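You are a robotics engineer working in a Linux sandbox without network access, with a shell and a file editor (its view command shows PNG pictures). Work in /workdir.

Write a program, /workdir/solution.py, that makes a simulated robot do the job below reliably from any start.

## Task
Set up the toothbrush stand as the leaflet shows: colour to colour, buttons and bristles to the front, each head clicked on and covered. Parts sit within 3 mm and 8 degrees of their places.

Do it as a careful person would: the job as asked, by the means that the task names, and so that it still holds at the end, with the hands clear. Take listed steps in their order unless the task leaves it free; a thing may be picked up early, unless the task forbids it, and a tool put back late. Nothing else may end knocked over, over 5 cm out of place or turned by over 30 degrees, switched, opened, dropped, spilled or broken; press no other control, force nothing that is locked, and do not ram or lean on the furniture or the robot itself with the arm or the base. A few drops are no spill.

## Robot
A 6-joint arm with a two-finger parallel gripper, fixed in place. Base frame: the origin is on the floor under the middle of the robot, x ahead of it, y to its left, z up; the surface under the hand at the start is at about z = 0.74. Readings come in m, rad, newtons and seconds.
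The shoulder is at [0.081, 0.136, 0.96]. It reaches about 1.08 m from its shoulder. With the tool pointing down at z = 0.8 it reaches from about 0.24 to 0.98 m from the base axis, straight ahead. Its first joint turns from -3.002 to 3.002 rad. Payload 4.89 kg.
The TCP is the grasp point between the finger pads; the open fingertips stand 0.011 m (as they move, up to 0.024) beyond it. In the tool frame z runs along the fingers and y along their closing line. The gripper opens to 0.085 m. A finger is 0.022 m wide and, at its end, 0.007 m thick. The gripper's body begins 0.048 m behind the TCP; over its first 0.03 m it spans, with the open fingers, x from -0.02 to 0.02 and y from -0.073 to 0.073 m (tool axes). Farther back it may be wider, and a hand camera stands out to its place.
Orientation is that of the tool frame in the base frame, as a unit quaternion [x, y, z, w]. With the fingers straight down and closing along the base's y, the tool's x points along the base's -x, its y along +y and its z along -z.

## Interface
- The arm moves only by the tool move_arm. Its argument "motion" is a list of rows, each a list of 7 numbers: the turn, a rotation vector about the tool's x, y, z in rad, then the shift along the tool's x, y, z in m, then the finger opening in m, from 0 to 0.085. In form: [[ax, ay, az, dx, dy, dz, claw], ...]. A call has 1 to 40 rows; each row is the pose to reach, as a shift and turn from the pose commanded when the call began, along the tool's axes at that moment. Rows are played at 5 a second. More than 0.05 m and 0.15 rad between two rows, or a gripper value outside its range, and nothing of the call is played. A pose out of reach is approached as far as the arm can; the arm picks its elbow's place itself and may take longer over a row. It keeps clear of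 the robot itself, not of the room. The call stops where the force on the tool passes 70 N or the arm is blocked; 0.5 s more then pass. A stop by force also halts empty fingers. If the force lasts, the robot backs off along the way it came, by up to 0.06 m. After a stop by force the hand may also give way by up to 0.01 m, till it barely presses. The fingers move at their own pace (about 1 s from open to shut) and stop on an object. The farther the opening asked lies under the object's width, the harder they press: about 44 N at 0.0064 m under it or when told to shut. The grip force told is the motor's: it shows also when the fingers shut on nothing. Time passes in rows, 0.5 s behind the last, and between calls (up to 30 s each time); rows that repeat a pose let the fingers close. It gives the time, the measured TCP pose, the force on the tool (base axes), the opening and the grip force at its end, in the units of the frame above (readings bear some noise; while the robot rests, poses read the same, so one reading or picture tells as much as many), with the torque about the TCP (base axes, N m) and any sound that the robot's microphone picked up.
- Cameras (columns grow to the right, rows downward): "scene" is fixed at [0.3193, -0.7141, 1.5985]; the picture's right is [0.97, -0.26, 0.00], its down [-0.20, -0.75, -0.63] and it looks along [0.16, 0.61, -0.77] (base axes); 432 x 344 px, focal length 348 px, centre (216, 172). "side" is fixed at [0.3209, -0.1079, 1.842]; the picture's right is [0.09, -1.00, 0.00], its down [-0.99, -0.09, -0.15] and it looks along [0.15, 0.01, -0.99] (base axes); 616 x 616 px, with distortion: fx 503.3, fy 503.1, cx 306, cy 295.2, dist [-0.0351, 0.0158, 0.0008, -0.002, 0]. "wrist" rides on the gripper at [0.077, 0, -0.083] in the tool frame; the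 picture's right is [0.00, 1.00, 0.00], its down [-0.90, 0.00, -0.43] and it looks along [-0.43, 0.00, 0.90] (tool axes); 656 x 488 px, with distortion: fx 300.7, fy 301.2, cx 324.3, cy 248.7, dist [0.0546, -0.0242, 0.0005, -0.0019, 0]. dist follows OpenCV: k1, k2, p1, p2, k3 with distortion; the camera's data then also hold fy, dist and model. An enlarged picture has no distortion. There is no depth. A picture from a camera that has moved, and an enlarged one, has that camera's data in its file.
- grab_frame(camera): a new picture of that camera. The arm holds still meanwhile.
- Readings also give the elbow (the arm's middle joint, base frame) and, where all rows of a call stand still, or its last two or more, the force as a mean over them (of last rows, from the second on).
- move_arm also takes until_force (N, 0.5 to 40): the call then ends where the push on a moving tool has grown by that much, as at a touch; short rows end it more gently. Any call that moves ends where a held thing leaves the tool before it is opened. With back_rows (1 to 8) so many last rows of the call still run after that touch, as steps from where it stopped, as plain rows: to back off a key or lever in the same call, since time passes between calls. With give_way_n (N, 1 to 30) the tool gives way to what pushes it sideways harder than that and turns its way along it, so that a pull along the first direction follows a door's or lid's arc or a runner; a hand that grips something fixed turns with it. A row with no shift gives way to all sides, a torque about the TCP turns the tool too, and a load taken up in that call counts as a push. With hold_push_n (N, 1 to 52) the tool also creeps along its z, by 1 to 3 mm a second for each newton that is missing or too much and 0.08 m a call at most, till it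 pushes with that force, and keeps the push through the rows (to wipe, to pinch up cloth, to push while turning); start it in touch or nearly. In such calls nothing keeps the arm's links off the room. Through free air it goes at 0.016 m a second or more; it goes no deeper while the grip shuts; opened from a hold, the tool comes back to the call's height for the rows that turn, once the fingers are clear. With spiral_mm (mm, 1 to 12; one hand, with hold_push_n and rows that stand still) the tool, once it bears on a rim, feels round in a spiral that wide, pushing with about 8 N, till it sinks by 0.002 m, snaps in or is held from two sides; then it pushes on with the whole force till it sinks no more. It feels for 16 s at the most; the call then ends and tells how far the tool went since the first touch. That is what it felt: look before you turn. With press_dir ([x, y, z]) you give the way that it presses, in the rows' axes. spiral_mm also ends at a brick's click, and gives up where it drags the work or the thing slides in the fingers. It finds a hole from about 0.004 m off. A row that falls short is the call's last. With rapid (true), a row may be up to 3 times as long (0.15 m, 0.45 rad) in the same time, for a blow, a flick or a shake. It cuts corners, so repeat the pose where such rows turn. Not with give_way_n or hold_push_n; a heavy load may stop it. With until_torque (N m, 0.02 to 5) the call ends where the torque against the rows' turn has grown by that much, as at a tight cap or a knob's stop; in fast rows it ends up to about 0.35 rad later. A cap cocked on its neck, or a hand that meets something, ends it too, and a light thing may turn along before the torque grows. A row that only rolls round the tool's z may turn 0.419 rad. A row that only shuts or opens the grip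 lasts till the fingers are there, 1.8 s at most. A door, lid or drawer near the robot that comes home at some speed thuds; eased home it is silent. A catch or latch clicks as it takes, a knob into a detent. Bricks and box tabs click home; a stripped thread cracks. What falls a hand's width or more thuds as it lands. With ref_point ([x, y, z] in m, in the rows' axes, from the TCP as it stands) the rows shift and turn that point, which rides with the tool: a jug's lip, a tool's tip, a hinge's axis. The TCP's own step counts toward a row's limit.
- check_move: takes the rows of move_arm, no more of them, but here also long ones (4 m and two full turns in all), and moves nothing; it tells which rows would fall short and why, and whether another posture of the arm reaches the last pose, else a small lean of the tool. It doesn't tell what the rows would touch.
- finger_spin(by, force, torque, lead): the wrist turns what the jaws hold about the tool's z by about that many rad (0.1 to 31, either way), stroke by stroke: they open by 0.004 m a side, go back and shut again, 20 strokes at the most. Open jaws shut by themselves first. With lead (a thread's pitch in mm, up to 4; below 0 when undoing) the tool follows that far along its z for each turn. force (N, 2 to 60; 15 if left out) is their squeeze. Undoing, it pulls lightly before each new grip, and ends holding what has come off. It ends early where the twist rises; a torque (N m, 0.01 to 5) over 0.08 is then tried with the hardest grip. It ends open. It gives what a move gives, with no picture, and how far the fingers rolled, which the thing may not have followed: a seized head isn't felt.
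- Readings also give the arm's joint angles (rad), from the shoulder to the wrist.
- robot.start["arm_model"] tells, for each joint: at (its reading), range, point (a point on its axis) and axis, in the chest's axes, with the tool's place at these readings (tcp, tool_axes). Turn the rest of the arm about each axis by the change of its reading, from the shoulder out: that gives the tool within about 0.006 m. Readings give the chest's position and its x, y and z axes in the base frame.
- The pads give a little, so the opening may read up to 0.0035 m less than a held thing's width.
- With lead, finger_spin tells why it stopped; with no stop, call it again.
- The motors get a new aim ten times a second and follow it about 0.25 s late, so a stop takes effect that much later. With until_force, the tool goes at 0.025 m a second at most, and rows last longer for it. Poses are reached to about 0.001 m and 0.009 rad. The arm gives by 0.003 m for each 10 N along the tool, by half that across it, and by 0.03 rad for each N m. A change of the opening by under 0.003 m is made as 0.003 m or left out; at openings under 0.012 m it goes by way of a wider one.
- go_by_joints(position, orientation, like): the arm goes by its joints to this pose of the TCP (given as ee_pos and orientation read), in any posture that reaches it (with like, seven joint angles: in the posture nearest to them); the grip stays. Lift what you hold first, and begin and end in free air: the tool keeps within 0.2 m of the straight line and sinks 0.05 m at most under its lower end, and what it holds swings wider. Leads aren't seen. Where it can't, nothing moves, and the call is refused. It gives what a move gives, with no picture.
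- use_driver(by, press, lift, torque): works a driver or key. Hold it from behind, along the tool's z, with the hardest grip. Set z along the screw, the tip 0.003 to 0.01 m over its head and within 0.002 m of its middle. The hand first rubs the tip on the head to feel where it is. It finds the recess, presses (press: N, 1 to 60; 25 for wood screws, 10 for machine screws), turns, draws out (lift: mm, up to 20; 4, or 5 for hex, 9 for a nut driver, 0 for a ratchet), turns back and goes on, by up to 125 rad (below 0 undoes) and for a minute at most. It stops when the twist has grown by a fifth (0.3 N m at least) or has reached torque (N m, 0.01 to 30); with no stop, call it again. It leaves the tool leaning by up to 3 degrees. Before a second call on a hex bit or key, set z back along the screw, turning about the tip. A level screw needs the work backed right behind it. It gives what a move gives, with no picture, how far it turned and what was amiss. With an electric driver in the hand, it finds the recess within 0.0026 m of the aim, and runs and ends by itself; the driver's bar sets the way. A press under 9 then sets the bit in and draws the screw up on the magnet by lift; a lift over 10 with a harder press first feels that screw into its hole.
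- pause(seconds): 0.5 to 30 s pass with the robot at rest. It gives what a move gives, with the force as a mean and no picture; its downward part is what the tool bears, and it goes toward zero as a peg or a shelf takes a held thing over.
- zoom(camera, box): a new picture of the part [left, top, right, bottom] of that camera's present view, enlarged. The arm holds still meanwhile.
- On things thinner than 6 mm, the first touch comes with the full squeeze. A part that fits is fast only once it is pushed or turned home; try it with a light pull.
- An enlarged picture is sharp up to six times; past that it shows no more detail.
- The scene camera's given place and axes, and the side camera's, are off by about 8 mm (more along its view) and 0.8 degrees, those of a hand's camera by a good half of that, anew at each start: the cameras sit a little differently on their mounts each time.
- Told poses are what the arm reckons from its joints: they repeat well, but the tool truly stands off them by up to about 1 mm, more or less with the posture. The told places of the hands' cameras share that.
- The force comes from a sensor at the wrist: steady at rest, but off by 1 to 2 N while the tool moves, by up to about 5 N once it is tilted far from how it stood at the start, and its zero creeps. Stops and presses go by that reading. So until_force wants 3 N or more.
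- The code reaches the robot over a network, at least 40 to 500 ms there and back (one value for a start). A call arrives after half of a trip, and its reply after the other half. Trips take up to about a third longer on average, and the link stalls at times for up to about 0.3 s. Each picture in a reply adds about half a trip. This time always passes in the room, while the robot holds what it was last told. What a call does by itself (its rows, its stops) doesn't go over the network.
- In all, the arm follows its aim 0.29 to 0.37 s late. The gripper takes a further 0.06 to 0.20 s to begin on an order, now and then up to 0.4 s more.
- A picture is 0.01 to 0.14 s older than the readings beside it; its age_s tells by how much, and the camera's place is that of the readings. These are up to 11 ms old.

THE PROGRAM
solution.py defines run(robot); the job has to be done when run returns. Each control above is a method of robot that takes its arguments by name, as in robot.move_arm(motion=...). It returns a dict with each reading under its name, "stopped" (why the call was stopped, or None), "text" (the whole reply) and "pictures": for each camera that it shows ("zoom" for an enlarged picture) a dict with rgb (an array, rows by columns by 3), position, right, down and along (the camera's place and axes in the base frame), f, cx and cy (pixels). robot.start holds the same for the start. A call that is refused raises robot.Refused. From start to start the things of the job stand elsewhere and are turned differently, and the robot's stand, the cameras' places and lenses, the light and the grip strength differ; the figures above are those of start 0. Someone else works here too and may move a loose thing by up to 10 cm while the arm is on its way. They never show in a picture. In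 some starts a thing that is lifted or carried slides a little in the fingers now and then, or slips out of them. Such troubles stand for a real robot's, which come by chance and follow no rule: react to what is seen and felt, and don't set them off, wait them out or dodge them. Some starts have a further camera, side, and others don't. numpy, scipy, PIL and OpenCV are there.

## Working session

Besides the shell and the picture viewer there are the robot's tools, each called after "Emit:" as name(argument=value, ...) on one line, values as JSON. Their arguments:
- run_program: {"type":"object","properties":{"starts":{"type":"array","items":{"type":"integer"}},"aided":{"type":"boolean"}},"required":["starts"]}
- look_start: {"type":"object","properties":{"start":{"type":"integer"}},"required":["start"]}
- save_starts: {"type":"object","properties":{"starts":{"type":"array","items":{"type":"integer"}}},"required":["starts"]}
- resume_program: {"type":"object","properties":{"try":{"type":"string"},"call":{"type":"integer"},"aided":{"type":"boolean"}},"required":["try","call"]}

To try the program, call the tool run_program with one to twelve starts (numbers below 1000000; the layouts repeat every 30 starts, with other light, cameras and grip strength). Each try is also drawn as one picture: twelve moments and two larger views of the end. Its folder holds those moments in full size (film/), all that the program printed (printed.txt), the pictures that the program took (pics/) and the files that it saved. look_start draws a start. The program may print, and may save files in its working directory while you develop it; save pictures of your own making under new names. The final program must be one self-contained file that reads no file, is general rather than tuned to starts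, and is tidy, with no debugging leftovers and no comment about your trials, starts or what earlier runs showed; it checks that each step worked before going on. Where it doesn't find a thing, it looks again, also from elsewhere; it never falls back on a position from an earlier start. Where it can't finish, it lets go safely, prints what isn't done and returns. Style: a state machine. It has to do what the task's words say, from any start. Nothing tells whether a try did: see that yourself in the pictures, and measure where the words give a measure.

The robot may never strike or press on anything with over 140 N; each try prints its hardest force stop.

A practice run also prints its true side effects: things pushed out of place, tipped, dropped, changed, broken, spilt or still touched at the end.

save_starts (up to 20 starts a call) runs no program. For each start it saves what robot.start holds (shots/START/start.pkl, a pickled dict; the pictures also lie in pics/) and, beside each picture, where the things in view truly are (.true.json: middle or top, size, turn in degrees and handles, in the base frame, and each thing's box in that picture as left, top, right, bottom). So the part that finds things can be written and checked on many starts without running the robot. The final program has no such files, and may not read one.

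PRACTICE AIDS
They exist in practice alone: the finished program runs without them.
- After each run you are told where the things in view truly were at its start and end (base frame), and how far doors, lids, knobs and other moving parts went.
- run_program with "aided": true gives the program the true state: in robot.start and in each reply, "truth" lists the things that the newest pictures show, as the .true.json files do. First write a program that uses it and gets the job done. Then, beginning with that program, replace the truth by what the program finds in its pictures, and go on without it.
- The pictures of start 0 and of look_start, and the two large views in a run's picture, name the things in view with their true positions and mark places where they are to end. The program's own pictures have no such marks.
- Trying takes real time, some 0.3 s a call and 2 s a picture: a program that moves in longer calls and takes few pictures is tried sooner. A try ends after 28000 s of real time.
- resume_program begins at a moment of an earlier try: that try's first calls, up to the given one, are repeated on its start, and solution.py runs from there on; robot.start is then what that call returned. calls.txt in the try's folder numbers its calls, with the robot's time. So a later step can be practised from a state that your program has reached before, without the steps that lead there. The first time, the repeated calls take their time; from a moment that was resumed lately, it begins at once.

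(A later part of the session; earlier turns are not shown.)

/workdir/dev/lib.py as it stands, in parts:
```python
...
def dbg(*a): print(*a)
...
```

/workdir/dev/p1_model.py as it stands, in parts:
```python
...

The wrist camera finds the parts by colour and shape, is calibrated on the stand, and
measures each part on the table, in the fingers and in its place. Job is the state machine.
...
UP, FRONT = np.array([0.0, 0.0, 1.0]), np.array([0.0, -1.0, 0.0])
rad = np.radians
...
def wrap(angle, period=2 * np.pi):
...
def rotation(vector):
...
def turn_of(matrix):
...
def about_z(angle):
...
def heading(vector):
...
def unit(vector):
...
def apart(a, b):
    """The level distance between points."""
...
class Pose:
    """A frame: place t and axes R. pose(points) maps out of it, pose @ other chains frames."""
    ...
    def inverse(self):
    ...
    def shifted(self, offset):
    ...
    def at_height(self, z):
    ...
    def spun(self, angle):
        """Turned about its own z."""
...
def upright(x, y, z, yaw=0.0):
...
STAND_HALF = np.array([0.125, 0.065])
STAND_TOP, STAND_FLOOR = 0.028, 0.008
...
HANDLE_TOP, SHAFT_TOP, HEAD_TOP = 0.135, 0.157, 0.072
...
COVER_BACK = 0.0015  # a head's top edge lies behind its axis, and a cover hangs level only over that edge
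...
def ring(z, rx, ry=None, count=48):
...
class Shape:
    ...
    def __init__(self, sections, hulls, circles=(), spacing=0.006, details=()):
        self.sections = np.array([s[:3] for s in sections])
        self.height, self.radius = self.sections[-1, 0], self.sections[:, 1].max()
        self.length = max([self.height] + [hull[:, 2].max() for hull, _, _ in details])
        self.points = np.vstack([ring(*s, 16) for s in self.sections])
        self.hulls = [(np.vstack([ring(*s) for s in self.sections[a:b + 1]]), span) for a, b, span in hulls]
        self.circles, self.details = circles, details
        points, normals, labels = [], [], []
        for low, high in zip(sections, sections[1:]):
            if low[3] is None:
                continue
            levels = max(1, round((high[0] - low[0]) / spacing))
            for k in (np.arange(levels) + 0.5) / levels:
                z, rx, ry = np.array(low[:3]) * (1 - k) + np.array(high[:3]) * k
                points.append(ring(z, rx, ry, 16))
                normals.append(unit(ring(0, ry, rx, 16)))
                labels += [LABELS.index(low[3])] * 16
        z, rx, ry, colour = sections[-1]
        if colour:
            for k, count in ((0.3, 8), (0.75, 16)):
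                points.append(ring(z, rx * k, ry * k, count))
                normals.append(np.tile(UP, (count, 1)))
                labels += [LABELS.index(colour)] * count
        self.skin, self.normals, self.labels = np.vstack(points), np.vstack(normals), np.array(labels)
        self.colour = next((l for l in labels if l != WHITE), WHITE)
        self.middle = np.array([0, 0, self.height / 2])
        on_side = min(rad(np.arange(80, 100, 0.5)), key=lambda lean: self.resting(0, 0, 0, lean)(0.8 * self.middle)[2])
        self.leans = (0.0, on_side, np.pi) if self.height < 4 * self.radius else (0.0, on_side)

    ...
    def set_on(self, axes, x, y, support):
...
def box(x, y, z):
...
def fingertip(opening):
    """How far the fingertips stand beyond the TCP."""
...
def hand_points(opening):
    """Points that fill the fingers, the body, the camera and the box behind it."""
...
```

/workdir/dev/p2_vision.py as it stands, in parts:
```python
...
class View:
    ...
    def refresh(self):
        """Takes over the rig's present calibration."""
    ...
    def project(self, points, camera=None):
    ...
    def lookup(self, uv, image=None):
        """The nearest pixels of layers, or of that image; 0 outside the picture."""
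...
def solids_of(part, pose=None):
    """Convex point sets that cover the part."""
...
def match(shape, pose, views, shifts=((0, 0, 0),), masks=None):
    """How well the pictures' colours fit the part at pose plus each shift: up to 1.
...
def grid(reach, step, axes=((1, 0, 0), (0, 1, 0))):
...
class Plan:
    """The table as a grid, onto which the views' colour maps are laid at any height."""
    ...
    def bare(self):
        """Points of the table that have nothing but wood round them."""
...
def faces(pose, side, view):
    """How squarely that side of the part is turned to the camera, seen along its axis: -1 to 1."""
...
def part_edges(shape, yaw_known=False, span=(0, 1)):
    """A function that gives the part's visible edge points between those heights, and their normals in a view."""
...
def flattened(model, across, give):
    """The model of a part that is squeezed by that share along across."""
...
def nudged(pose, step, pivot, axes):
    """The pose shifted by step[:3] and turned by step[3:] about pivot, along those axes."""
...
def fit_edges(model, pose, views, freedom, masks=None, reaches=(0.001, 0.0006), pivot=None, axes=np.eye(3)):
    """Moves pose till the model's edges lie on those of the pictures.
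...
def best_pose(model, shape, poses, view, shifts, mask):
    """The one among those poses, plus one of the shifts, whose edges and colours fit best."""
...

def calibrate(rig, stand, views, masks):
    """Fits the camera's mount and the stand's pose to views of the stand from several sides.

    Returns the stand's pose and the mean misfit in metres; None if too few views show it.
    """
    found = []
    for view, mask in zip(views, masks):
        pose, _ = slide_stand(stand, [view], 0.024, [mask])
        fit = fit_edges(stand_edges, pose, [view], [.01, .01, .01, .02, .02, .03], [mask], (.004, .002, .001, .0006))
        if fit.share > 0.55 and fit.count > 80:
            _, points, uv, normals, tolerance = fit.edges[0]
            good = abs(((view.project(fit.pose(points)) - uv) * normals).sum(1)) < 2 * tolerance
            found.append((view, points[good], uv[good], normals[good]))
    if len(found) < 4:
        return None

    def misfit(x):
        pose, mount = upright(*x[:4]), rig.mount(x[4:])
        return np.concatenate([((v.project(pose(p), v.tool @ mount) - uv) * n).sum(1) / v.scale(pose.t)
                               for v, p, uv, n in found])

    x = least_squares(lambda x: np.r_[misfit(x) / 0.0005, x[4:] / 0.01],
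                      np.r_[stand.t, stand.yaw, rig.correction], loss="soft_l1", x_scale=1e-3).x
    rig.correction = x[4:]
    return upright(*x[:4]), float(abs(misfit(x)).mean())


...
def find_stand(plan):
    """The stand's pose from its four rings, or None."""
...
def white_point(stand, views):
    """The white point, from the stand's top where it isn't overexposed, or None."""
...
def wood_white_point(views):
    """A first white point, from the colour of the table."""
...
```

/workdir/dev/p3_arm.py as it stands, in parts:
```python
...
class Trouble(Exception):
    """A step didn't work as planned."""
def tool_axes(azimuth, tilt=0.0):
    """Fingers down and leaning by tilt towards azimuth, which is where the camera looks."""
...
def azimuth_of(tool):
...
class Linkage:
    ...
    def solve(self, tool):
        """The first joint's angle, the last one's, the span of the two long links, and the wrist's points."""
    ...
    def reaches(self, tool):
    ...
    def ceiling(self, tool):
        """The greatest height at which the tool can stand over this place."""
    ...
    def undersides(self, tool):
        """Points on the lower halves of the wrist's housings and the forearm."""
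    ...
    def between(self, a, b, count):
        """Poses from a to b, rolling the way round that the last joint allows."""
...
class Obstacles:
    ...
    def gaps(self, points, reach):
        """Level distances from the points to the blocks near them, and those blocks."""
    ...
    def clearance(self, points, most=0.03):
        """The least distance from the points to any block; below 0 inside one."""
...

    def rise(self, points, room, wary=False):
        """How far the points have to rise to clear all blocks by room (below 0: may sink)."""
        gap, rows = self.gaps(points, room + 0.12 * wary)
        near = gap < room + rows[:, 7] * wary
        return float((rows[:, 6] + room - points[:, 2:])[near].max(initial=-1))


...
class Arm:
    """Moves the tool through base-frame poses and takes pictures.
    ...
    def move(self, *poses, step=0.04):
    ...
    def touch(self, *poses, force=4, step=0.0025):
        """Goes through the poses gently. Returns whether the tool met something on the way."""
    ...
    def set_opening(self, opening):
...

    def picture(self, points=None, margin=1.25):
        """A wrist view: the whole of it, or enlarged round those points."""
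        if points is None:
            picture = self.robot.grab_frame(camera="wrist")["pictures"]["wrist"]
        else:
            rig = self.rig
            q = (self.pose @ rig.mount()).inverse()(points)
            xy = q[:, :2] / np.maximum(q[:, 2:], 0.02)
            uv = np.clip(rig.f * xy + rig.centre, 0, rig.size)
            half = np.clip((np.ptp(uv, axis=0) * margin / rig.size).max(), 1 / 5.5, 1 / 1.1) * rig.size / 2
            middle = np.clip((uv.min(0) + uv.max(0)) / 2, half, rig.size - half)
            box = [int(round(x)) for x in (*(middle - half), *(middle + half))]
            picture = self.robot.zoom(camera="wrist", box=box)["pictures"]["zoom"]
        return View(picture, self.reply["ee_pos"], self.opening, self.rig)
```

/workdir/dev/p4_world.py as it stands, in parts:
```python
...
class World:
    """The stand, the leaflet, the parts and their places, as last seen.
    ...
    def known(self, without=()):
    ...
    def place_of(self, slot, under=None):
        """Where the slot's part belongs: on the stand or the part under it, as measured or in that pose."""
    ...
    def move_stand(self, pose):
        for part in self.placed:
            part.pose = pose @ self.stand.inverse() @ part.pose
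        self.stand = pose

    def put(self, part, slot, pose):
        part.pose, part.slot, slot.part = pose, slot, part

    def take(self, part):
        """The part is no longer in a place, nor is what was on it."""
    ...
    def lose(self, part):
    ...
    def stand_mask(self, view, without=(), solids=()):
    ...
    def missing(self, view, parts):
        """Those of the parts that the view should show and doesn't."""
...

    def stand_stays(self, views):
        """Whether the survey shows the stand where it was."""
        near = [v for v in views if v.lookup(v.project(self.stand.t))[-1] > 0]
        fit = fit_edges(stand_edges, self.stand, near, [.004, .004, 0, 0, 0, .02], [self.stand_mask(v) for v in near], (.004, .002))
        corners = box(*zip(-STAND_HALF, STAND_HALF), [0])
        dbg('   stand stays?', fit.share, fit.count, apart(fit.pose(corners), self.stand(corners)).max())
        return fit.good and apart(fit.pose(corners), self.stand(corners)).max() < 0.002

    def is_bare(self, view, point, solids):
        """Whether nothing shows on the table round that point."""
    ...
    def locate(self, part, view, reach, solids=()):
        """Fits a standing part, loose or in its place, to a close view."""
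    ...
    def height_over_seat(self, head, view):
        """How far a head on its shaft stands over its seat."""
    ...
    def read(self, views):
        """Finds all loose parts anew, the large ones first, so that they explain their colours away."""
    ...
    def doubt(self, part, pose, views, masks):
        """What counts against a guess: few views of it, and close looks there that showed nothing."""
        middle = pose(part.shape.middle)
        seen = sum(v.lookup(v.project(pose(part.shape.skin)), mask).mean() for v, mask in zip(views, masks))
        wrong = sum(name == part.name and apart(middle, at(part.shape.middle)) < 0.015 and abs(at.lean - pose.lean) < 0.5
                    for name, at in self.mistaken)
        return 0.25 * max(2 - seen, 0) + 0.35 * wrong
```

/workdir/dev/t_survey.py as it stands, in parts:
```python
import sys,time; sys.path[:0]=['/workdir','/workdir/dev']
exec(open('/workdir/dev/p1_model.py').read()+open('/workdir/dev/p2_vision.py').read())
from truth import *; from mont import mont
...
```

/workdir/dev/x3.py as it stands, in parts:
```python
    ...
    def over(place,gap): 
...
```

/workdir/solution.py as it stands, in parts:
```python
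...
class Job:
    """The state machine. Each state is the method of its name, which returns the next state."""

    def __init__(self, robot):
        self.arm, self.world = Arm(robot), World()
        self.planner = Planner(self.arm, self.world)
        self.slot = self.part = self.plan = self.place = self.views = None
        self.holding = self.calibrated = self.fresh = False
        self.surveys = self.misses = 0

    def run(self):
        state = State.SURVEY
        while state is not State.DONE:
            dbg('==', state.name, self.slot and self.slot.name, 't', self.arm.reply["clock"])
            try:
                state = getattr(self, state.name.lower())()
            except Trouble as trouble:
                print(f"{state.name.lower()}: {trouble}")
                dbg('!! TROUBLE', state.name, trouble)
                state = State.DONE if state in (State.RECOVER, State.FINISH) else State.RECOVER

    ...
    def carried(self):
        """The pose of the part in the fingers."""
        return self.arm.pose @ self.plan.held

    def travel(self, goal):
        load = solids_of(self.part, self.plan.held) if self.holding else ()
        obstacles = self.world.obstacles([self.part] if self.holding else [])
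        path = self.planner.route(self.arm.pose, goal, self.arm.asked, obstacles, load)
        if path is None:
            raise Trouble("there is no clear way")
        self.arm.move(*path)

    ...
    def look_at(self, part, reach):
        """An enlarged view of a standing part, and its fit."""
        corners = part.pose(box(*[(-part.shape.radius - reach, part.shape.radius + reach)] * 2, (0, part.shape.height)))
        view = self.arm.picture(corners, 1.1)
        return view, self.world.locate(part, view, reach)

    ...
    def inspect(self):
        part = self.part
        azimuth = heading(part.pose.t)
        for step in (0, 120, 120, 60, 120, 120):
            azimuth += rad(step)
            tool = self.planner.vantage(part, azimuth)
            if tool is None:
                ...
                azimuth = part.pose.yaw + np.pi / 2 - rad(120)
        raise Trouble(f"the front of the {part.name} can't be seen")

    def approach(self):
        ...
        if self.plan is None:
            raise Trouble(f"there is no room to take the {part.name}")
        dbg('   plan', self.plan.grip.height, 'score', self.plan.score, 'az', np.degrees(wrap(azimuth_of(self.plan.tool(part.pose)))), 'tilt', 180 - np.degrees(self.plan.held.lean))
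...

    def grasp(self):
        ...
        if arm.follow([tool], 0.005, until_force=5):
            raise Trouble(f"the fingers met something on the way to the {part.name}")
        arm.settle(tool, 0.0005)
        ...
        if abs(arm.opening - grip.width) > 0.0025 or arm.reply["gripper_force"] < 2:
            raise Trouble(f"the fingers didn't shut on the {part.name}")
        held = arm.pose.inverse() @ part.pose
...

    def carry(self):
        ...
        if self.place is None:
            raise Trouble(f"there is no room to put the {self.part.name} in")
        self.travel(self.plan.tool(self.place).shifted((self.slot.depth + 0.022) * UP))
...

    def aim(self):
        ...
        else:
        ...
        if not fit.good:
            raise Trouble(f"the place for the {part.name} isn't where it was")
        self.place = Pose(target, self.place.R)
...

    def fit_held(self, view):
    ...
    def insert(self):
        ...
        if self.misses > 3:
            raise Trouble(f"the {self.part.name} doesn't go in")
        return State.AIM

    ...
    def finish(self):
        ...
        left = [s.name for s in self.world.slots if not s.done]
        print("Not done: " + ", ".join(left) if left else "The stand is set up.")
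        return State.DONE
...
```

```bash
cd /workdir/dev && python3 - <<'EOF'
import re
s=open('p1_model.py').read()
s=s.replace("""        self.length = max([self.height] + [hull[:, 2].max() for hull, _, _ in details])
        self.points = np.vstack([ring(*s, 16) for s in self.sections])
""","""        self.points = np.vstack([ring(*s, 16) for s in self.sections] + [hull for hull, _, _ in details])
        self.length = self.points[:, 2].max()
""")
open('p1_model.py','w').write(s)

s=open('p2_vision.py').read()
s=s.replace('''def calibrate(rig, stand, views, masks):''','''def fit_held(part, pose, give, view):
    """Fits the part in the fingers, which was at pose and may since have slid down or swung between the pads."""
    tool, mask = view.tool, view.layers[..., -1]
    across, axis = tool.R[:, 1], pose.R[:, 2]
    axes = np.c_[unit(np.cross(across, axis)), across, axis]
    model = flattened(part_edges(part.shape, part.yaw_known), across @ pose.R, give)
    slides = np.outer(np.arange(-0.030, 0.0081, 0.001), axis)
    slides = (slides[:, None] + grid(0.0006, 0.0006, axes.T[:2])).reshape(-1, 3)
    swings = [nudged(pose, np.r_[0, 0, 0, 0, a, 0], tool.t, axes) for a in np.arange(-0.2, 0.2, 0.0012 / part.shape.length)]
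    starts = [pose] + [best_pose(model, part.shape, poses, view, slides, mask) for poses in ([pose], swings)]
    fits = [fit_edges(model, start, [view], [.0006, .0004, .0015, .006, .012, 0], [mask], (.0015, .001, .0006), tool.t, axes)
            for start in starts]
    dbg('   held', part.name, *['| foot %s turn %s share %.2f %d' % (((f.pose.t - pose.t) @ axes * 1000).round(1), np.degrees(turn_of(f.pose.R @ pose.R.T) @ axes).round(1)[:2], f.share, f.count) for f in fits])
    fit = fits[np.argmax([f.share for f in fits] - np.array([0, 0.02, 0.08]))]
    fit.colour = float(match(part.shape, fit.pose, [view])[0])
    return fit


def calibrate(rig, stand, views, masks):''')
open('p2_vision.py','w').write(s)

s=open('p3_arm.py').read()
s=s.replace('''    def rise(self, points, room, wary=False):''','''    def elbow_room(self, points, over):
        """For each point, the level distance to the nearest block that is higher than over."""
        gap, rows = self.gaps(points, 1.0)
        return gap[:, rows[:, 6] > over].min(1, initial=1.0)

    def rise(self, points, room, wary=False):''')
s=s.replace('''    def picture(self, points=None''','''    def tighten(self):
        """Shuts the fingers a step further if they hardly press."""
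        if self.squeeze < 10:
            self.set_opening(self.asked - 0.003)

    def picture(self, points=None''')
open('p3_arm.py','w').write(s.rstrip('\n')+'\n')

s=open('p4_world.py').read()
s=s.replace('''    def stand_stays(self, views):''','''    def vanished(self, view, point):
        """The parts near point that the view shows to be gone. Each is told only once."""
        gone = self.missing(view, [p for p in self.known() if apart(p.middle, point) < 0.22 and not self.mistakes(p, p.pose)])
        self.mistaken += [(p.name, p.pose) for p in gone]
        return gone

    def mistakes(self, part, pose):
        """How often such a part was looked for in vain in that pose."""
        middle = part.shape.middle
        return sum(name == part.name and apart(pose(middle), at(middle)) < 0.015 and abs(at.lean - pose.lean) < 0.5
                   for name, at in self.mistaken)

    def stand_stays(self, views):''')
s=s[:s.index('        middle = pose(part.shape.middle)\n        seen = sum(')]+'''        seen = sum(v.lookup(v.project(pose(part.shape.skin)), mask).mean() for v, mask in zip(views, masks))
        return 0.25 * max(2 - seen, 0) + 0.35 * self.mistakes(part, pose)
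'''
s=s.replace('''        part.pose, part.slot, slot.part = pose, slot, part''','''        part.pose, part.slot, slot.part = pose, slot, part''')
s=s.replace('''        for part in self.placed:
            part.pose = pose @''','''        for part in self.placed:
            part.pose = pose @''')
s='\n\n'+s.lstrip('\n')
open('p4_world.py','w').write(s)
EOF
cat > p5_plan.py <<'EOF'


# ------------------------------------------------------------------ planning

@dataclass
class Grip:
    """A way to hold a part: the TCP's height over its foot, its width there, how far under that the
    jaws are told to shut, their play on each side when open, the tool's turns about the part, and
    the share by which a soft part is flattened."""
    height: float
    width: float
    squeeze: float
    play: float
    turns: tuple = tuple(range(0, 360, 15))
    cost: float = 0.0
    give: float = 0.0

    @property
    def opening(self):
        return self.width + 2 * self.play


# A handle is held low only where the pads keep off its button; a head and the tube by their flat sides.
GRIPS = {"cup": [Grip(.068, .0552, .004, .008, give=0.015)],
         "floss": [Grip(.048, .0356, .004, .006)],
         "tube": [Grip(.080, .0235, .004, .007, (0, 180), give=0.105), Grip(.100, .0163, .004, .007, (0, 180), 0.008, 0.105)],
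         "handle": [Grip(.114, .028, .006, .005, (55, 70, 90, 110, 125, 235, 250, 270, 290, 305)),
                    Grip(.1265, .0274, .006, .005, cost=0.003)],
         "head": [Grip(.062, .0108, .0108, .005, (90, 270))],
         "cover": [Grip(.029, .0252, .004, .006)]}
FALLEN_GRIPS = {"cup": Grip(.046, .0525, .004, .009), "floss": Grip(.028, .0356, .004, .007), "tube": Grip(.045, .0325, .004, .008),
                "handle": Grip(.070, .028, .006, .007), "head": Grip(.012, .0138, .005, .007), "cover": Grip(.016, .0252, .004, .007)}
TIP_ROOM = 0.0025


@dataclass
class Grasp:
    """A grip and the part's pose in the tool's frame.

    axes: how the part is to rest on the table; aside: it goes there first, and not to its place.
    """
    grip: Grip
    held: Pose
    axes: np.ndarray
    aside: bool = False

    def tool(self, pose):
        return pose @ self.held.inverse()


class Planner:
    """Finds grasps, viewpoints and ways that keep the hand and the arm off everything."""
    AMPLE, LEAST = 0.012, 0.0015

    def __init__(self, arm, world):
        self.arm, self.links, self.world = arm, arm.links, world

    def body(self, tool, opening, load=()):
        return np.vstack([tool(hand_points(opening)), self.links.undersides(tool), tool(np.reshape(load, (-1, 3)))])

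    def floor(self, tool, opening, obstacles, load=(), room=0.03, wary=True):
        """The least height at which the tool is clear above all that is under it."""
        return tool.t[2] + obstacles.rise(self.body(tool, opening, load), room, wary)

    def above(self, tool, opening, obstacles, load=()):
        """The tool raised clear of all that stands near, as far as the arm reaches."""
        height = max(self.floor(tool, opening, obstacles, load), tool.t[2] + 0.05)
        return tool.at_height(min(height, self.links.ceiling(tool)))

    def route(self, start, goal, opening, obstacles, load=()):
        """One arch from start to goal, no higher than is safe; None if the arm doesn't reach so high."""
        path = self.links.between(start, goal, int(np.linalg.norm(goal.t - start.t) / 0.03) + 2)
        floors = maximum_filter([self.floor(p, opening, obstacles, load) for p in path], 3)
        floors = np.maximum(floors, [p.t[2] for p in path])
        heights = np.minimum(np.maximum.accumulate(floors), np.maximum.accumulate(floors[::-1])[::-1])
        path = [p.at_height(min(height, self.links.ceiling(p))) for p, height in zip(path, heights)]
        for p, height in zip(path, heights):
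            if not np.isfinite(p.t[2]) or p.t[2] < height and p.t[2] < self.floor(p, opening, obstacles, load, 0.006, False):
                return None
        return path + [goal]

    def room(self, tool, opening, obstacles):
        """How well the hand fits there: its clearance, less something near the arm's limits; -1 if it doesn't."""
        if not self.links.reaches(tool):
            return -1.0
        headroom, roll = self.links.ceiling(tool) - tool.t[2], abs(self.links.solve(tool)[1])
        points = self.body(tool, opening)
        if headroom < 0.06 or obstacles.clearance(points, self.AMPLE) < self.LEAST:
            return -1.0
        points[:, 2] = np.maximum(points[:, 2], points[:, 2].min() + 0.008)  # the tips may come near what is under them
        return obstacles.clearance(points, self.AMPLE) - 0.05 * max(0.16 - headroom, 0) - 0.01 * max(roll - 2.7, 0) - 1e-4 * roll

    def hindrance(self, tool, points, obstacles):
        """By how much other things come too near the camera's lines of sight to those points."""
        eye = (tool @ self.arm.rig.mount()).t
        return self.AMPLE - obstacles.clearance(np.vstack([np.linspace(p, eye, 24)[1:-4] for p in points]), self.AMPLE)

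    # ---- grasps

    def standing_grasps(self, part, tilt, obstacles):
        """The ways to take a standing part with the tool leaning by tilt degrees: (room, cost, grasp), the best first."""
        marks, options = part.pose(np.outer([0.3, 1], part.shape.height * UP)), []
        for grip in GRIPS[part.kind]:
            for turn, lean in product(grip.turns, {tilt, -tilt}):
                hand = Pose(grip.height * UP, tool_axes(rad(turn), rad(lean)))
                room = self.room(part.pose @ hand, grip.opening, obstacles)
                if room > -1:
                    cost = grip.cost + 1.5e-4 * tilt + 0.001 * (part.period > np.pi and turn > 180)
                    cost += 0.3 * self.hindrance((part.pose @ hand).shifted(0.08 * UP), marks, obstacles)
                    options.append((room, cost, Grasp(grip, hand.inverse(), about_z(part.pose.yaw))))
        return sorted(options, key=lambda o: o[1] - o[0])

    def fallen_grasps(self, part, obstacles):
        """The ways to take a fallen part, to turn it a quarter turn nearer to upright or only to move it."""
        shape, pose, grip = part.shape, part.pose, FALLEN_GRIPS[part.kind]
        inverted = pose.lean > rad(150)
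        quarter = pose.lean - shape.leans[inverted]
        tips, options = hand_points(grip.width)[hand_points(grip.width)[:, 2] > 0], []
        ways = rad(np.arange(0, 360, 30)) if inverted else [heading(pose.R[:, 2])]
        for way, side, tilt in product(ways, (-1, 1), (45, 30, 60, 15, 0)):
            axes = rotation(-quarter * bool(tilt) * about_z(way)[:, 1]) @ pose.R
            hand = Pose((shape.height - grip.height if inverted else grip.height) * UP,
                        pose.R.T @ tool_axes(way + np.pi * (side > 0), side * rad(tilt)))
            for rest in (pose.R, axes):
                lowest = (shape.set_on(rest, 0, 0, 0) @ hand)(tips)[:, 2].min()
                hand = hand.shifted(rest[2] * max(TIP_ROOM - lowest, 0))
            x, _, z = hand.inverse()(np.vstack([shape.skin, shape.points])).T
            room = self.room(pose @ hand, grip.opening, obstacles)
            if room > -1 and (z > np.where(abs(x) < 0.026, -0.045, -0.068)).all():
                options.append((room, 1.5e-4 * abs(tilt - 45) + 0.02 * (tilt == 0), Grasp(grip, hand.inverse(), axes)))
        return sorted(options, key=lambda o: o[1] - o[0])

    def placing(self, part, grasp, place, obstacles):
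        """The best of the part's like poses at that place: (room, pose)."""
        best = (-1.0, None)
        for spin in np.arange(0, 6.28, part.period or rad(15)):
            tool = grasp.tool(place.spun(spin))
            room = self.room(tool, grasp.grip.opening, obstacles)
            if room > best[0] and part.period < 2 * np.pi:
                room -= 0.2 * self.hindrance(tool.shifted(0.05 * UP), [place([0, 0, 0.03])], obstacles)
            best = max(best, (room, place.spun(spin)), key=lambda b: b[0])
        return best

    def carries(self, part, grasp, pose, obstacles):
        """Whether there is a way from where the part is to that pose."""
        return bool(self.route(grasp.tool(part.pose), grasp.tool(pose), grasp.grip.width, obstacles, grasp.held(part.shape.points)))

    def grasp(self, part, slot):
        """The grasp with the most room where the part stands and at its place, or None."""
        obstacles, place = self.world.obstacles([part]), self.world.place_of(slot)
        best, score = None, -0.5
        for tilt in (0, 15, 30, 45):
            for room, cost, grasp in self.standing_grasps(part, tilt, obstacles):
                if room - cost <= score + 0.001:
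                    break
                there, pose = self.placing(part, grasp, place, obstacles)
                if min(room, there) - cost > score and self.carries(part, grasp, pose, obstacles):
                    best, score = grasp, min(room, there) - cost
            if score > 0.008 - 1.5e-4 * (tilt + 15):
                break
        return best

    def detour(self, part):
        """A grasp that takes the part to a free spot of the table, or None."""
        obstacles = self.world.obstacles([part])
        options = self.fallen_grasps(part, obstacles) if part.fallen else [
            option for tilt in (0, 15, 30, 45) for option in self.standing_grasps(part, tilt, obstacles)[:2]]
        for _, _, grasp in options:
            pose = self.spare_place(part, grasp, part.pose)
            if pose is not None and self.carries(part, grasp, pose, obstacles):
                grasp.aside = True
                return grasp
        return None

    def spare_place(self, part, grasp, now):
        """A pose on a bare spot of the table, near the present one, in which the part can be put down; or None."""
        world, obstacles = self.world, self.world.obstacles([part])
        spots = world.bare[abs(apart(world.bare, [0, 0]) - 0.6) < 0.22]
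        if not len(spots):
            return None
        free = obstacles.elbow_room(spots, world.table)
        merit = np.minimum(free, 0.14) - 0.15 * apart(spots, now.t) - 0.15 * abs(apart(spots, [0, 0]) - 0.62)
        spots = spots[np.argsort(-merit)][free[np.argsort(-merit)] > 0.035 + part.shape.radius]
        for _ in range(8):
            if not len(spots):
                break
            poses = [part.shape.set_on(about_z(a) @ grasp.axes, *spots[0], world.table) for a in rad(np.arange(0, 360, 30))]
            rooms = [self.room(grasp.tool(p), grasp.grip.opening, obstacles) for p in poses]
            if max(rooms) > 0.005:
                return poses[np.argmax(rooms)]
            spots = spots[apart(spots, spots[0]) > 0.05]
        return None

    # ---- viewpoints

    def viewpoint(self, target, azimuth, tilt, distance, obstacles):
        """The tool with its camera aimed at target, from that far or as much farther as is safe; or None."""
        axes, mount = tool_axes(azimuth, tilt), self.arm.rig.mount()
        sight = axes @ mount.R[:, 2]
        tool = Pose(target - distance * sight - axes @ mount.t, axes)
        for _ in range(6):
            short = self.floor(tool, Arm.OPEN, obstacles) - tool.t[2]
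            if short < 0.001:
                return tool if self.links.reaches(tool) and self.links.ceiling(tool) > tool.t[2] + 0.02 else None
            tool = tool.shifted(sight / sight[2] * short)
        return None

    def vantage(self, part, azimuth):
        """A viewpoint near that azimuth from which nothing hides the part, or None."""
        everything, others = self.world.obstacles(), self.world.obstacles([part])
        marks = part.pose(np.outer([0.3, 0.6, 1], part.shape.height * UP))
        options = []
        for turn, tilt in product((0, 20, -20, 40, -40), (-10,) if part.fallen else (12, 0, -10)):
            tool = self.viewpoint(marks[1], azimuth + rad(turn), rad(tilt), 0.2, everything)
            if tool is not None:
                options.append((self.hindrance(tool, marks + 0.015 * part.fallen * UP, others) + 1e-4 * (abs(turn) - tilt), tool))
        return min(options, key=lambda o: o[0])[1] if options else None
EOF
cat > p6_job.py <<'EOF'


# ------------------------------------------------------------------ the job

class State(Enum):
    SURVEY = auto()      # look over the table and find everything
    CALIBRATE = auto()   # measure the stand and the camera's mount
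    CHOOSE = auto()      # the next place of the leaflet and a part for it
    EXAMINE = auto()     # find how a part rests that may have fallen
    INSPECT = auto()     # find which way the part is turned
    APPROACH = auto()    # go over it and see that all is still where it was
    GRASP = auto()
    SET_DOWN = auto()    # put the part on a free spot of the table
    CARRY = auto()
    AIM = auto()         # measure the part in the fingers and the place under it
    INSERT = auto()
    CLICK = auto()       # push a head home with the fingers that hold it
    RELEASE = auto()
    VERIFY = auto()      # see that the part sits as it should
    PRESS = auto()       # push a head home with the shut fingers
    REVIEW = auto()      # see that all is still in its place
    RECOVER = auto()
    WITHDRAW = auto()
    REPORT = auto()
    DONE = auto()


# Survey stops: distance and bearing of the TCP, the tool's turn from the bearing and its tilt (degrees).
STOPS = ((.46, -10, 0, 0), (.46, -48, 0, 0), (.70, -42, 0, -5), (.72, -24, 0, -5), (.72, -4, 0, -5), (.70, 20, 0, -5),
         (.46, 32, 0, 0))
FURTHER_STOPS = ((), ((.50, 52, 0, -10), (.38, 12, 0, -18), (.38, -30, 0, -18), (.52, -66, 0, -10), (.62, -14, 0, 0)),
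                 ((.66, 22, -80, 0), (.76, -4, -85, 0), (.76, -22, 85, 0), (.66, -50, 80, 0), (.52, -36, 80, 0)))
MOST_TRIES, MOST_TROUBLES, MOST_SURVEYS = 12, 40, 24
AIM_GAP = 0.018
# Where to try next when a part has met the rim of its place: tool x and y.
SEARCH = np.array([(0, 0), (0, 0), (1, 0), (-1, 0), (0, 1), (0, -1), (2, 0), (-2, 0)]) * 0.0007


class Job:
    """The state machine. Each state is the method of its name, which returns the next state.

    stale: the last survey no longer holds; searches: surveys since a place was last filled.
    """

    def __init__(self, robot):
        self.arm, self.world = Arm(robot), World()
        self.planner = Planner(self.arm, self.world)
        self.slot = self.part = self.plan = self.place = self.views = None
        self.holding = self.calibrated = self.stale = False
        self.surveys = self.searches = self.reviews = self.troubles = self.misses = 0

    def run(self):
        state = State.SURVEY
        while state is not State.DONE:
            dbg('==', state.name, self.slot and self.slot.name, 't', self.arm.reply["clock"])
            try:
                state = getattr(self, state.name.lower())()
            except (Trouble, self.arm.robot.Refused) as trouble:
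                print(f"{state.name.lower()}: {trouble}")
                dbg('!! TROUBLE', state.name, trouble)
                self.troubles += 1
                if state is State.WITHDRAW:
                    state = State.REPORT
                else:
                    state = State.RECOVER if self.troubles < MOST_TROUBLES else State.WITHDRAW

    # ---- moving

    @property
    def carried(self):
        """The pose of the part in the fingers."""
        return self.arm.pose @ self.plan.held

    @property
    def load(self):
        return self.plan.held(self.part.shape.points) if self.holding else ()

    @property
    def obstacles(self):
        return self.world.obstacles([self.part] if self.holding else [])

    def travel(self, goal, opening=None):
        """Over everything to goal. The fingers go to that opening once they are clear."""
        arm = self.arm
        path = self.planner.route(arm.aim, goal, max(arm.asked, opening or 0), self.obstacles, self.load)
        if path is None:
            raise Trouble("there is no clear way")
        if opening is not None and opening > arm.asked and path[0].t[2] > arm.aim.t[2] + 0.002:
            arm.move(path[0])
        arm.asked = arm.asked if opening is None else opening
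        arm.move(*path)

    def hover(self, tool, opening=None):
        self.travel(self.planner.above(tool, opening or self.arm.asked, self.obstacles, self.load), opening)

    def clear_of(self, part, tool):
        """The tool, raised till the hand is just over the part."""
        lowest = tool(hand_points(self.arm.asked))[:, 2].min()
        return tool.shifted(max(part.pose(part.shape.points)[:, 2].max() + 0.008 - lowest, 0) * UP)

    def holds(self):
        self.arm.tighten()
        return self.arm.squeeze > 2 and self.arm.opening > 0.4 * self.plan.grip.width

    def let_go(self):
        """Opens the fingers and draws them up off the part."""
        arm, part = self.arm, self.part
        arm.set_opening(max(self.plan.grip.opening, arm.opening + 0.008))
        self.holding = False
        if arm.squeeze > 5:
            raise Trouble("the fingers don't open")
        arm.rise(self.clear_of(part, arm.aim).t[2] - arm.aim.t[2] + 0.03)

    # ---- looking

    def look_at(self, part, reach):
        """An enlarged view of a standing part, and its fit."""
        corners = part.pose(box(*[(-part.shape.radius - reach, part.shape.radius + reach)] * 2, (0, part.shape.length)))
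        view = self.arm.picture(corners, 1.1)
        return view, self.world.locate(part, view, reach)

    def face(self, part, azimuth):
        """Goes to see the part from about that azimuth. Returns whether there is such a viewpoint."""
        tool = self.planner.vantage(part, azimuth)
        if tool is not None:
            self.travel(tool)
        return tool is not None

    def read_front(self, part, view, fit):
        """Takes over the fit, turned as the view shows. Returns whether the turn can be relied on."""
        part.pose = fit.pose
        if part.kind == "tube":
            return True
        yaw, clear = (button_yaw if part.kind == "handle" else tuft_yaw)(part, part.pose, [view], [fit.mask])
        if clear > 0.3:
            part.pose = part.pose.spun(yaw - part.pose.yaw)
        dbg('   front', np.degrees(wrap(yaw)), clear, faces(part.pose, FRONT, view))
        return clear > 0.3 and faces(part.pose, FRONT, view) > 0.62

    def not_there(self, part):
        self.world.mistaken.append((part.name, part.pose))
        return Trouble(f"the {part.name} isn't where it seemed to be")

    def measure_held(self, points):
        """A view of the part in the fingers and of those points. Returns it, and whether the part could be measured."""
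        if not self.holds():
            raise Trouble(f"the {self.part.name} has slipped out")
        view = self.arm.picture(np.vstack([self.carried(self.part.shape.points), points]), 1.15)
        fit = fit_held(self.part, self.carried, self.plan.grip.give, view)
        if fit.good:
            self.plan.held = self.arm.pose.inverse() @ fit.pose
        return view, fit.good

    # ---- states: finding

    def survey(self):
        arm, world = self.arm, self.world
        if self.surveys == MOST_SURVEYS:
            return State.WITHDRAW
        self.views = []
        for distance, bearing, turn, tilt in STOPS + FURTHER_STOPS[self.searches % len(FURTHER_STOPS)]:
            tool = Pose(about_z(rad(bearing)) @ [distance, 0, world.table + 0.34], tool_axes(rad(bearing + turn), rad(tilt)))
            if self.planner.route(arm.aim, tool, Arm.OPEN, self.obstacles):
                self.travel(tool, Arm.OPEN)
                self.views.append(arm.picture())
        self.surveys, self.searches, self.stale = self.surveys + 1, self.searches + 1, False
        if not self.views:
            raise Trouble("no viewpoint can be reached")
        if world.stand is None:
            arm.rig.white = wood_white_point(self.views)
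            for view in self.views:
                view.refresh()
        if not (self.calibrated and world.stand_stays(self.views)):
            stand = find_stand(Plan(self.views, world.table))
            if stand is None and world.stand is None:
                return State.SURVEY
            world.move_stand(stand or world.stand)
            self.calibrated = False
        world.read(self.views)
        return State.CHOOSE if self.calibrated else State.CALIBRATE

    def calibrate(self):
        arm, world, rig = self.arm, self.world, self.arm.rig
        corners = world.stand(box(*zip(-STAND_HALF, STAND_HALF), [STAND_TOP]))
        close, before = [], rig.correction
        for turn, tilt in ((0, 20), (0, -22), (70, 0), (140, -10), (-70, 0), (-140, -10), (-30, 10), (30, -10)):
            tool = self.planner.viewpoint(corners.mean(0), heading(world.stand.t) + rad(turn), rad(tilt), 0.31, self.obstacles)
            if tool is not None and self.planner.route(arm.aim, tool, Arm.OPEN, self.obstacles):
                self.travel(tool)
                close.append(arm.picture(corners, 1.15))
                if abs(turn) > 60:
                    self.views.append(arm.picture())
        result = calibrate(rig, world.stand, close, [world.stand_mask(view) for view in close])
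        dbg('calibrated', len(close), result and (result[0].t, np.degrees(result[0].yaw), result[1]), rig.correction)
        if result is None or result[1] > 0.0005:
            rig.correction = before
            raise Trouble("the stand can't be measured")
        world.move_stand(result[0])
        self.calibrated = True
        white = None if world.placed else white_point(world.stand, close)
        rig.white = rig.white if white is None else white
        for view in self.views:
            view.refresh()
        world.read(self.views)
        return State.CHOOSE

    def choose(self):
        world = self.world
        if self.stale:
            return State.SURVEY
        slot = next((s for s in world.slots if not s.done and s.tries < MOST_TRIES and (not s.base or s.base.done)), None)
        if slot is None:
            return State.REVIEW
        fitting = [slot.part] if slot.part else [
            p for p in world.known() if p.slot is None and p.kind == slot.kind and p.colour in ("", slot.colour)]
        slot.tries += 1 if fitting else 3
        if not fitting:
            print(f"choose: no part for the {slot.name} is in sight")
            world.upset |= self.searches > 1
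            return State.SURVEY
        self.slot, self.part = slot, min(fitting, key=lambda p: apart(p.middle, world.stand.t) + p.fallen + world.mistakes(p, p.pose))
        return State.EXAMINE if self.part.doubtful else State.INSPECT

    def examine(self):
        part, views = self.part, []
        for turn in (0, 90, -90, 180):
            if len(views) < 2 and self.face(part, heading(part.middle) + rad(turn)):
                half = part.shape.length / 2 + 0.02
                views.append(self.arm.picture(part.middle + box((-half, half), (-half, half), [0]), 1.0))
        fit = self.world.examine(part, views) if views else None
        if fit is None or not fit.good:
            raise self.not_there(part)
        part.pose, part.doubtful, part.yaw_known = fit.pose, False, False
        return State.INSPECT

    def inspect(self):
        part = self.part
        if part.fallen or part.yaw_known or not part.period:
            return State.APPROACH
        azimuth = heading(part.pose.t)
        for step in (120, 120, 60, 120, 120, 0):
            if self.face(part, azimuth):
                view, fit = self.look_at(part, 0.008)
                if not fit.good:
                    raise self.not_there(part)
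                part.yaw_known = self.read_front(part, view, fit)
                if part.yaw_known:
                    return State.APPROACH
                if part.pose.yaw != fit.pose.yaw:
                    azimuth, step = part.pose.yaw + np.pi / 2, 0
            azimuth += rad(step)
        raise Trouble(f"the front of the {part.name} can't be seen")

    def approach(self):
        world, part = self.world, self.part
        self.plan = not part.fallen and self.planner.grasp(part, self.slot) or self.planner.detour(part)
        if self.plan is None:
            self.slot.tries += 3
            raise Trouble(f"there is no room to take the {part.name}")
        dbg('   plan', self.plan.grip.height, 'aside' * self.plan.aside, 'az', np.degrees(wrap(azimuth_of(self.plan.tool(part.pose)))), 'tilt', 180 - np.degrees(self.plan.tool(part.pose).lean))
        self.hover(self.plan.tool(part.pose), self.plan.grip.opening)
        gone = world.vanished(self.arm.picture(), part.middle)
        if gone:
            raise Trouble(f"the {gone[0].name} isn't where it seemed to be")
        if not part.fallen:
            _, fit = self.look_at(part, 0.008)
            if not fit.good:
                raise self.not_there(part)
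            shift, part.pose = apart(fit.pose.t, part.pose.t), fit.pose
            if part.period and shift > 0.003:
                part.yaw_known = False
                return State.CHOOSE
        return State.GRASP

    # ---- states: moving a part

    def grasp(self):
        arm, part, grip = self.arm, self.part, self.plan.grip
        tool = self.plan.tool(part.pose)
        arm.move(tool.at_height(arm.aim.t[2]), self.clear_of(part, tool), step=0.025)
        if arm.touch(tool, force=5, step=0.005) and arm.pose.t[2] > tool.t[2] + 0.002:
            raise Trouble(f"the fingers met something on the way to the {part.name}")
        arm.set_opening(grip.width - grip.squeeze)
        if not self.holds() or abs(arm.opening - grip.width) > 0.004:
            raise Trouble(f"the fingers didn't shut on the {part.name}")
        held = arm.pose.inverse() @ part.pose
        self.plan.held = held.shifted([0, -held(grip.height * UP)[1], 0])
        depth = part.slot.depth if part.slot else 0
        self.world.take(part)
        self.holding = True
        arm.rise(0.015 + depth, 0.008)
        return State.SET_DOWN if self.plan.aside else State.CARRY

    def set_down(self):
        arm, world, part, plan = self.arm, self.world, self.part, self.plan
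        place = self.planner.spare_place(part, plan, self.carried)
        if place is None:
            print(f"set_down: there is no free spot for the {part.name}")
            return State.WITHDRAW
        spot = place(part.shape.middle)
        world.bare = world.bare[apart(world.bare, spot) > 0.03]
        self.hover(plan.tool(place))
        view, _ = self.measure_held(ring(0, 0.04) + [*spot[:2], world.table])
        if not world.is_bare(view, spot, solids_of(part, self.carried)):
            raise Trouble(f"the spot for the {part.name} isn't free")
        goal = plan.tool(place)
        arm.move(goal.at_height(arm.aim.t[2]), goal.at_height(min(goal.t[2] + 0.035, arm.aim.t[2])), step=0.025)
        if not arm.touch(goal.shifted(-0.012 * UP)):
            raise Trouble(f"the {part.name} finds no ground")
        part.pose, part.doubtful, part.yaw_known = place, True, False
        self.let_go()
        return State.CHOOSE

    def carry(self):
        _, self.place = self.planner.placing(self.part, self.plan, self.world.place_of(self.slot), self.obstacles)
        if self.place is None:
            raise Trouble(f"there is no room to put the {self.part.name} in")
        self.hover(self.plan.tool(self.place))
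        self.misses = 0
        return State.AIM

    def aim(self):
        arm, world, part, slot = self.arm, self.world, self.part, self.slot
        around = ring(slot.depth, 0.06) if slot.base is None else box((-.02, .02), (-.02, .02), (-.07, 0))
        view, seen = self.measure_held(self.place(around))
        if not seen:
            raise Trouble(f"the {part.name} can't be made out in the fingers")
        solids = solids_of(part, self.carried)
        if slot.base is None:
            fit = fit_edges(stand_edges, world.stand, [view], [.002, .002, 0, 0, 0, .003],
                            [world.stand_mask(view, [part], solids)], (.003, .002, .001, .0006), self.place.t)
            dbg('   stand', (fit.pose(slot.offset) - world.stand(slot.offset)) * 1000, np.degrees(fit.pose.yaw - world.stand.yaw), fit.share, fit.count)
        else:
            fit = world.locate(slot.base.part, view, 0.006, solids)
        if not fit.good:
            raise Trouble(f"the place for the {part.name} isn't where it was")
        self.place = Pose(world.place_of(slot, fit.pose).t, self.place.R)
        ready = self.plan.tool(self.place).shifted((slot.depth + AIM_GAP) * UP)
        if arm.aim.t[2] < ready.t[2] + 0.012:
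            if slot.base is None:
                world.move_stand(fit.pose)
            return State.INSERT
        arm.move(ready.at_height(arm.aim.t[2]), ready, step=0.02)
        return State.AIM

    def insert(self):
        arm, slot = self.arm, self.slot
        goal = self.plan.tool(self.place)
        goal = goal.shifted(about_z(azimuth_of(goal))[:, :2] @ SEARCH[self.misses])
        entry = goal.shifted(self.world.stand.R @ FRONT * 0.7 * COVER_BACK * (slot.kind == "cover"))
        way = [entry.at_height(min(entry.t[2] + slot.depth + 0.007, arm.aim.t[2])), entry.shifted(0.7 * slot.depth * UP),
               goal.shifted(0.4 * slot.depth * UP)]
        for force in (4, 9):
            touched = arm.touch(*way, goal.shifted(-0.004 * UP), force=force)
            way, left = [], self.carried.t[2] - self.place.t[2]
            dbg('   left', left * 1000, touched)
            if left > slot.depth - 0.003:
                break
            if slot.kind == "head":
                return State.CLICK
            if left < 0.0025:
                slot.seated = touched
                return State.RELEASE
        self.misses += 1
        arm.rise(slot.depth + AIM_GAP - left, 0.01)
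        if self.misses == len(SEARCH):
            raise Trouble(f"the {self.part.name} doesn't go in")
        return State.AIM

    def click(self):
        clicks = self.arm.clicks
        self.arm.press(50, self.plan.tool(self.place).t[2] - 0.014)
        self.slot.seated = self.arm.clicks > clicks
        return State.RELEASE

    def release(self):
        self.world.put(self.part, self.slot, self.place)
        self.let_go()
        return State.VERIFY

    # ---- states: checking

    def verify(self):
        world, part, slot = self.world, self.part, self.slot
        place, colour = world.place_of(slot), 0.0
        for turn in ([None] if part.kind != "handle" else []) + [0, 60, -60, 180]:
            if turn is not None and not self.face(part, world.stand.yaw + np.pi / 2 + rad(turn)):
                continue
            view, fit = self.look_at(part, 0.004)
            colour = max(colour, fit.colour)
            if part.kind == "head" and not slot.seated and fit.colour > 0.05:
                height = world.height_over_seat(part, view)
                dbg('   height', height * 1000)
                if 0.002 < height < 0.013:
                    slot.tries += 1
                    return State.PRESS if slot.tries < MOST_TRIES else State.CHOOSE
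                if height >= 0.013:
                    part.pose = place.shifted(height * UP)
                    return State.CHOOSE
            if fit.good and (part.kind != "handle" or self.read_front(part, view, fit)):
                part.pose = part.pose if part.kind == "handle" else fit.pose
                return self.judge(place)
        if colour > (0.15 if slot.seated else 0.35):
            part.pose = place
            return self.judge(place)
        world.lose(part)
        raise Trouble(f"the {part.name} isn't in its place")

    def judge(self, place):
        """Leaves the part if it sits well within the limits; those widen to the task's own as tries are used up."""
        part, slot = self.part, self.slot
        off = apart(part.middle, place(part.shape.middle) - self.world.stand.R @ [0, COVER_BACK * (part.kind == "cover"), 0])
        angle = max(part.pose.lean, abs(wrap(part.pose.yaw - place.yaw, part.period)) if part.period else 0)
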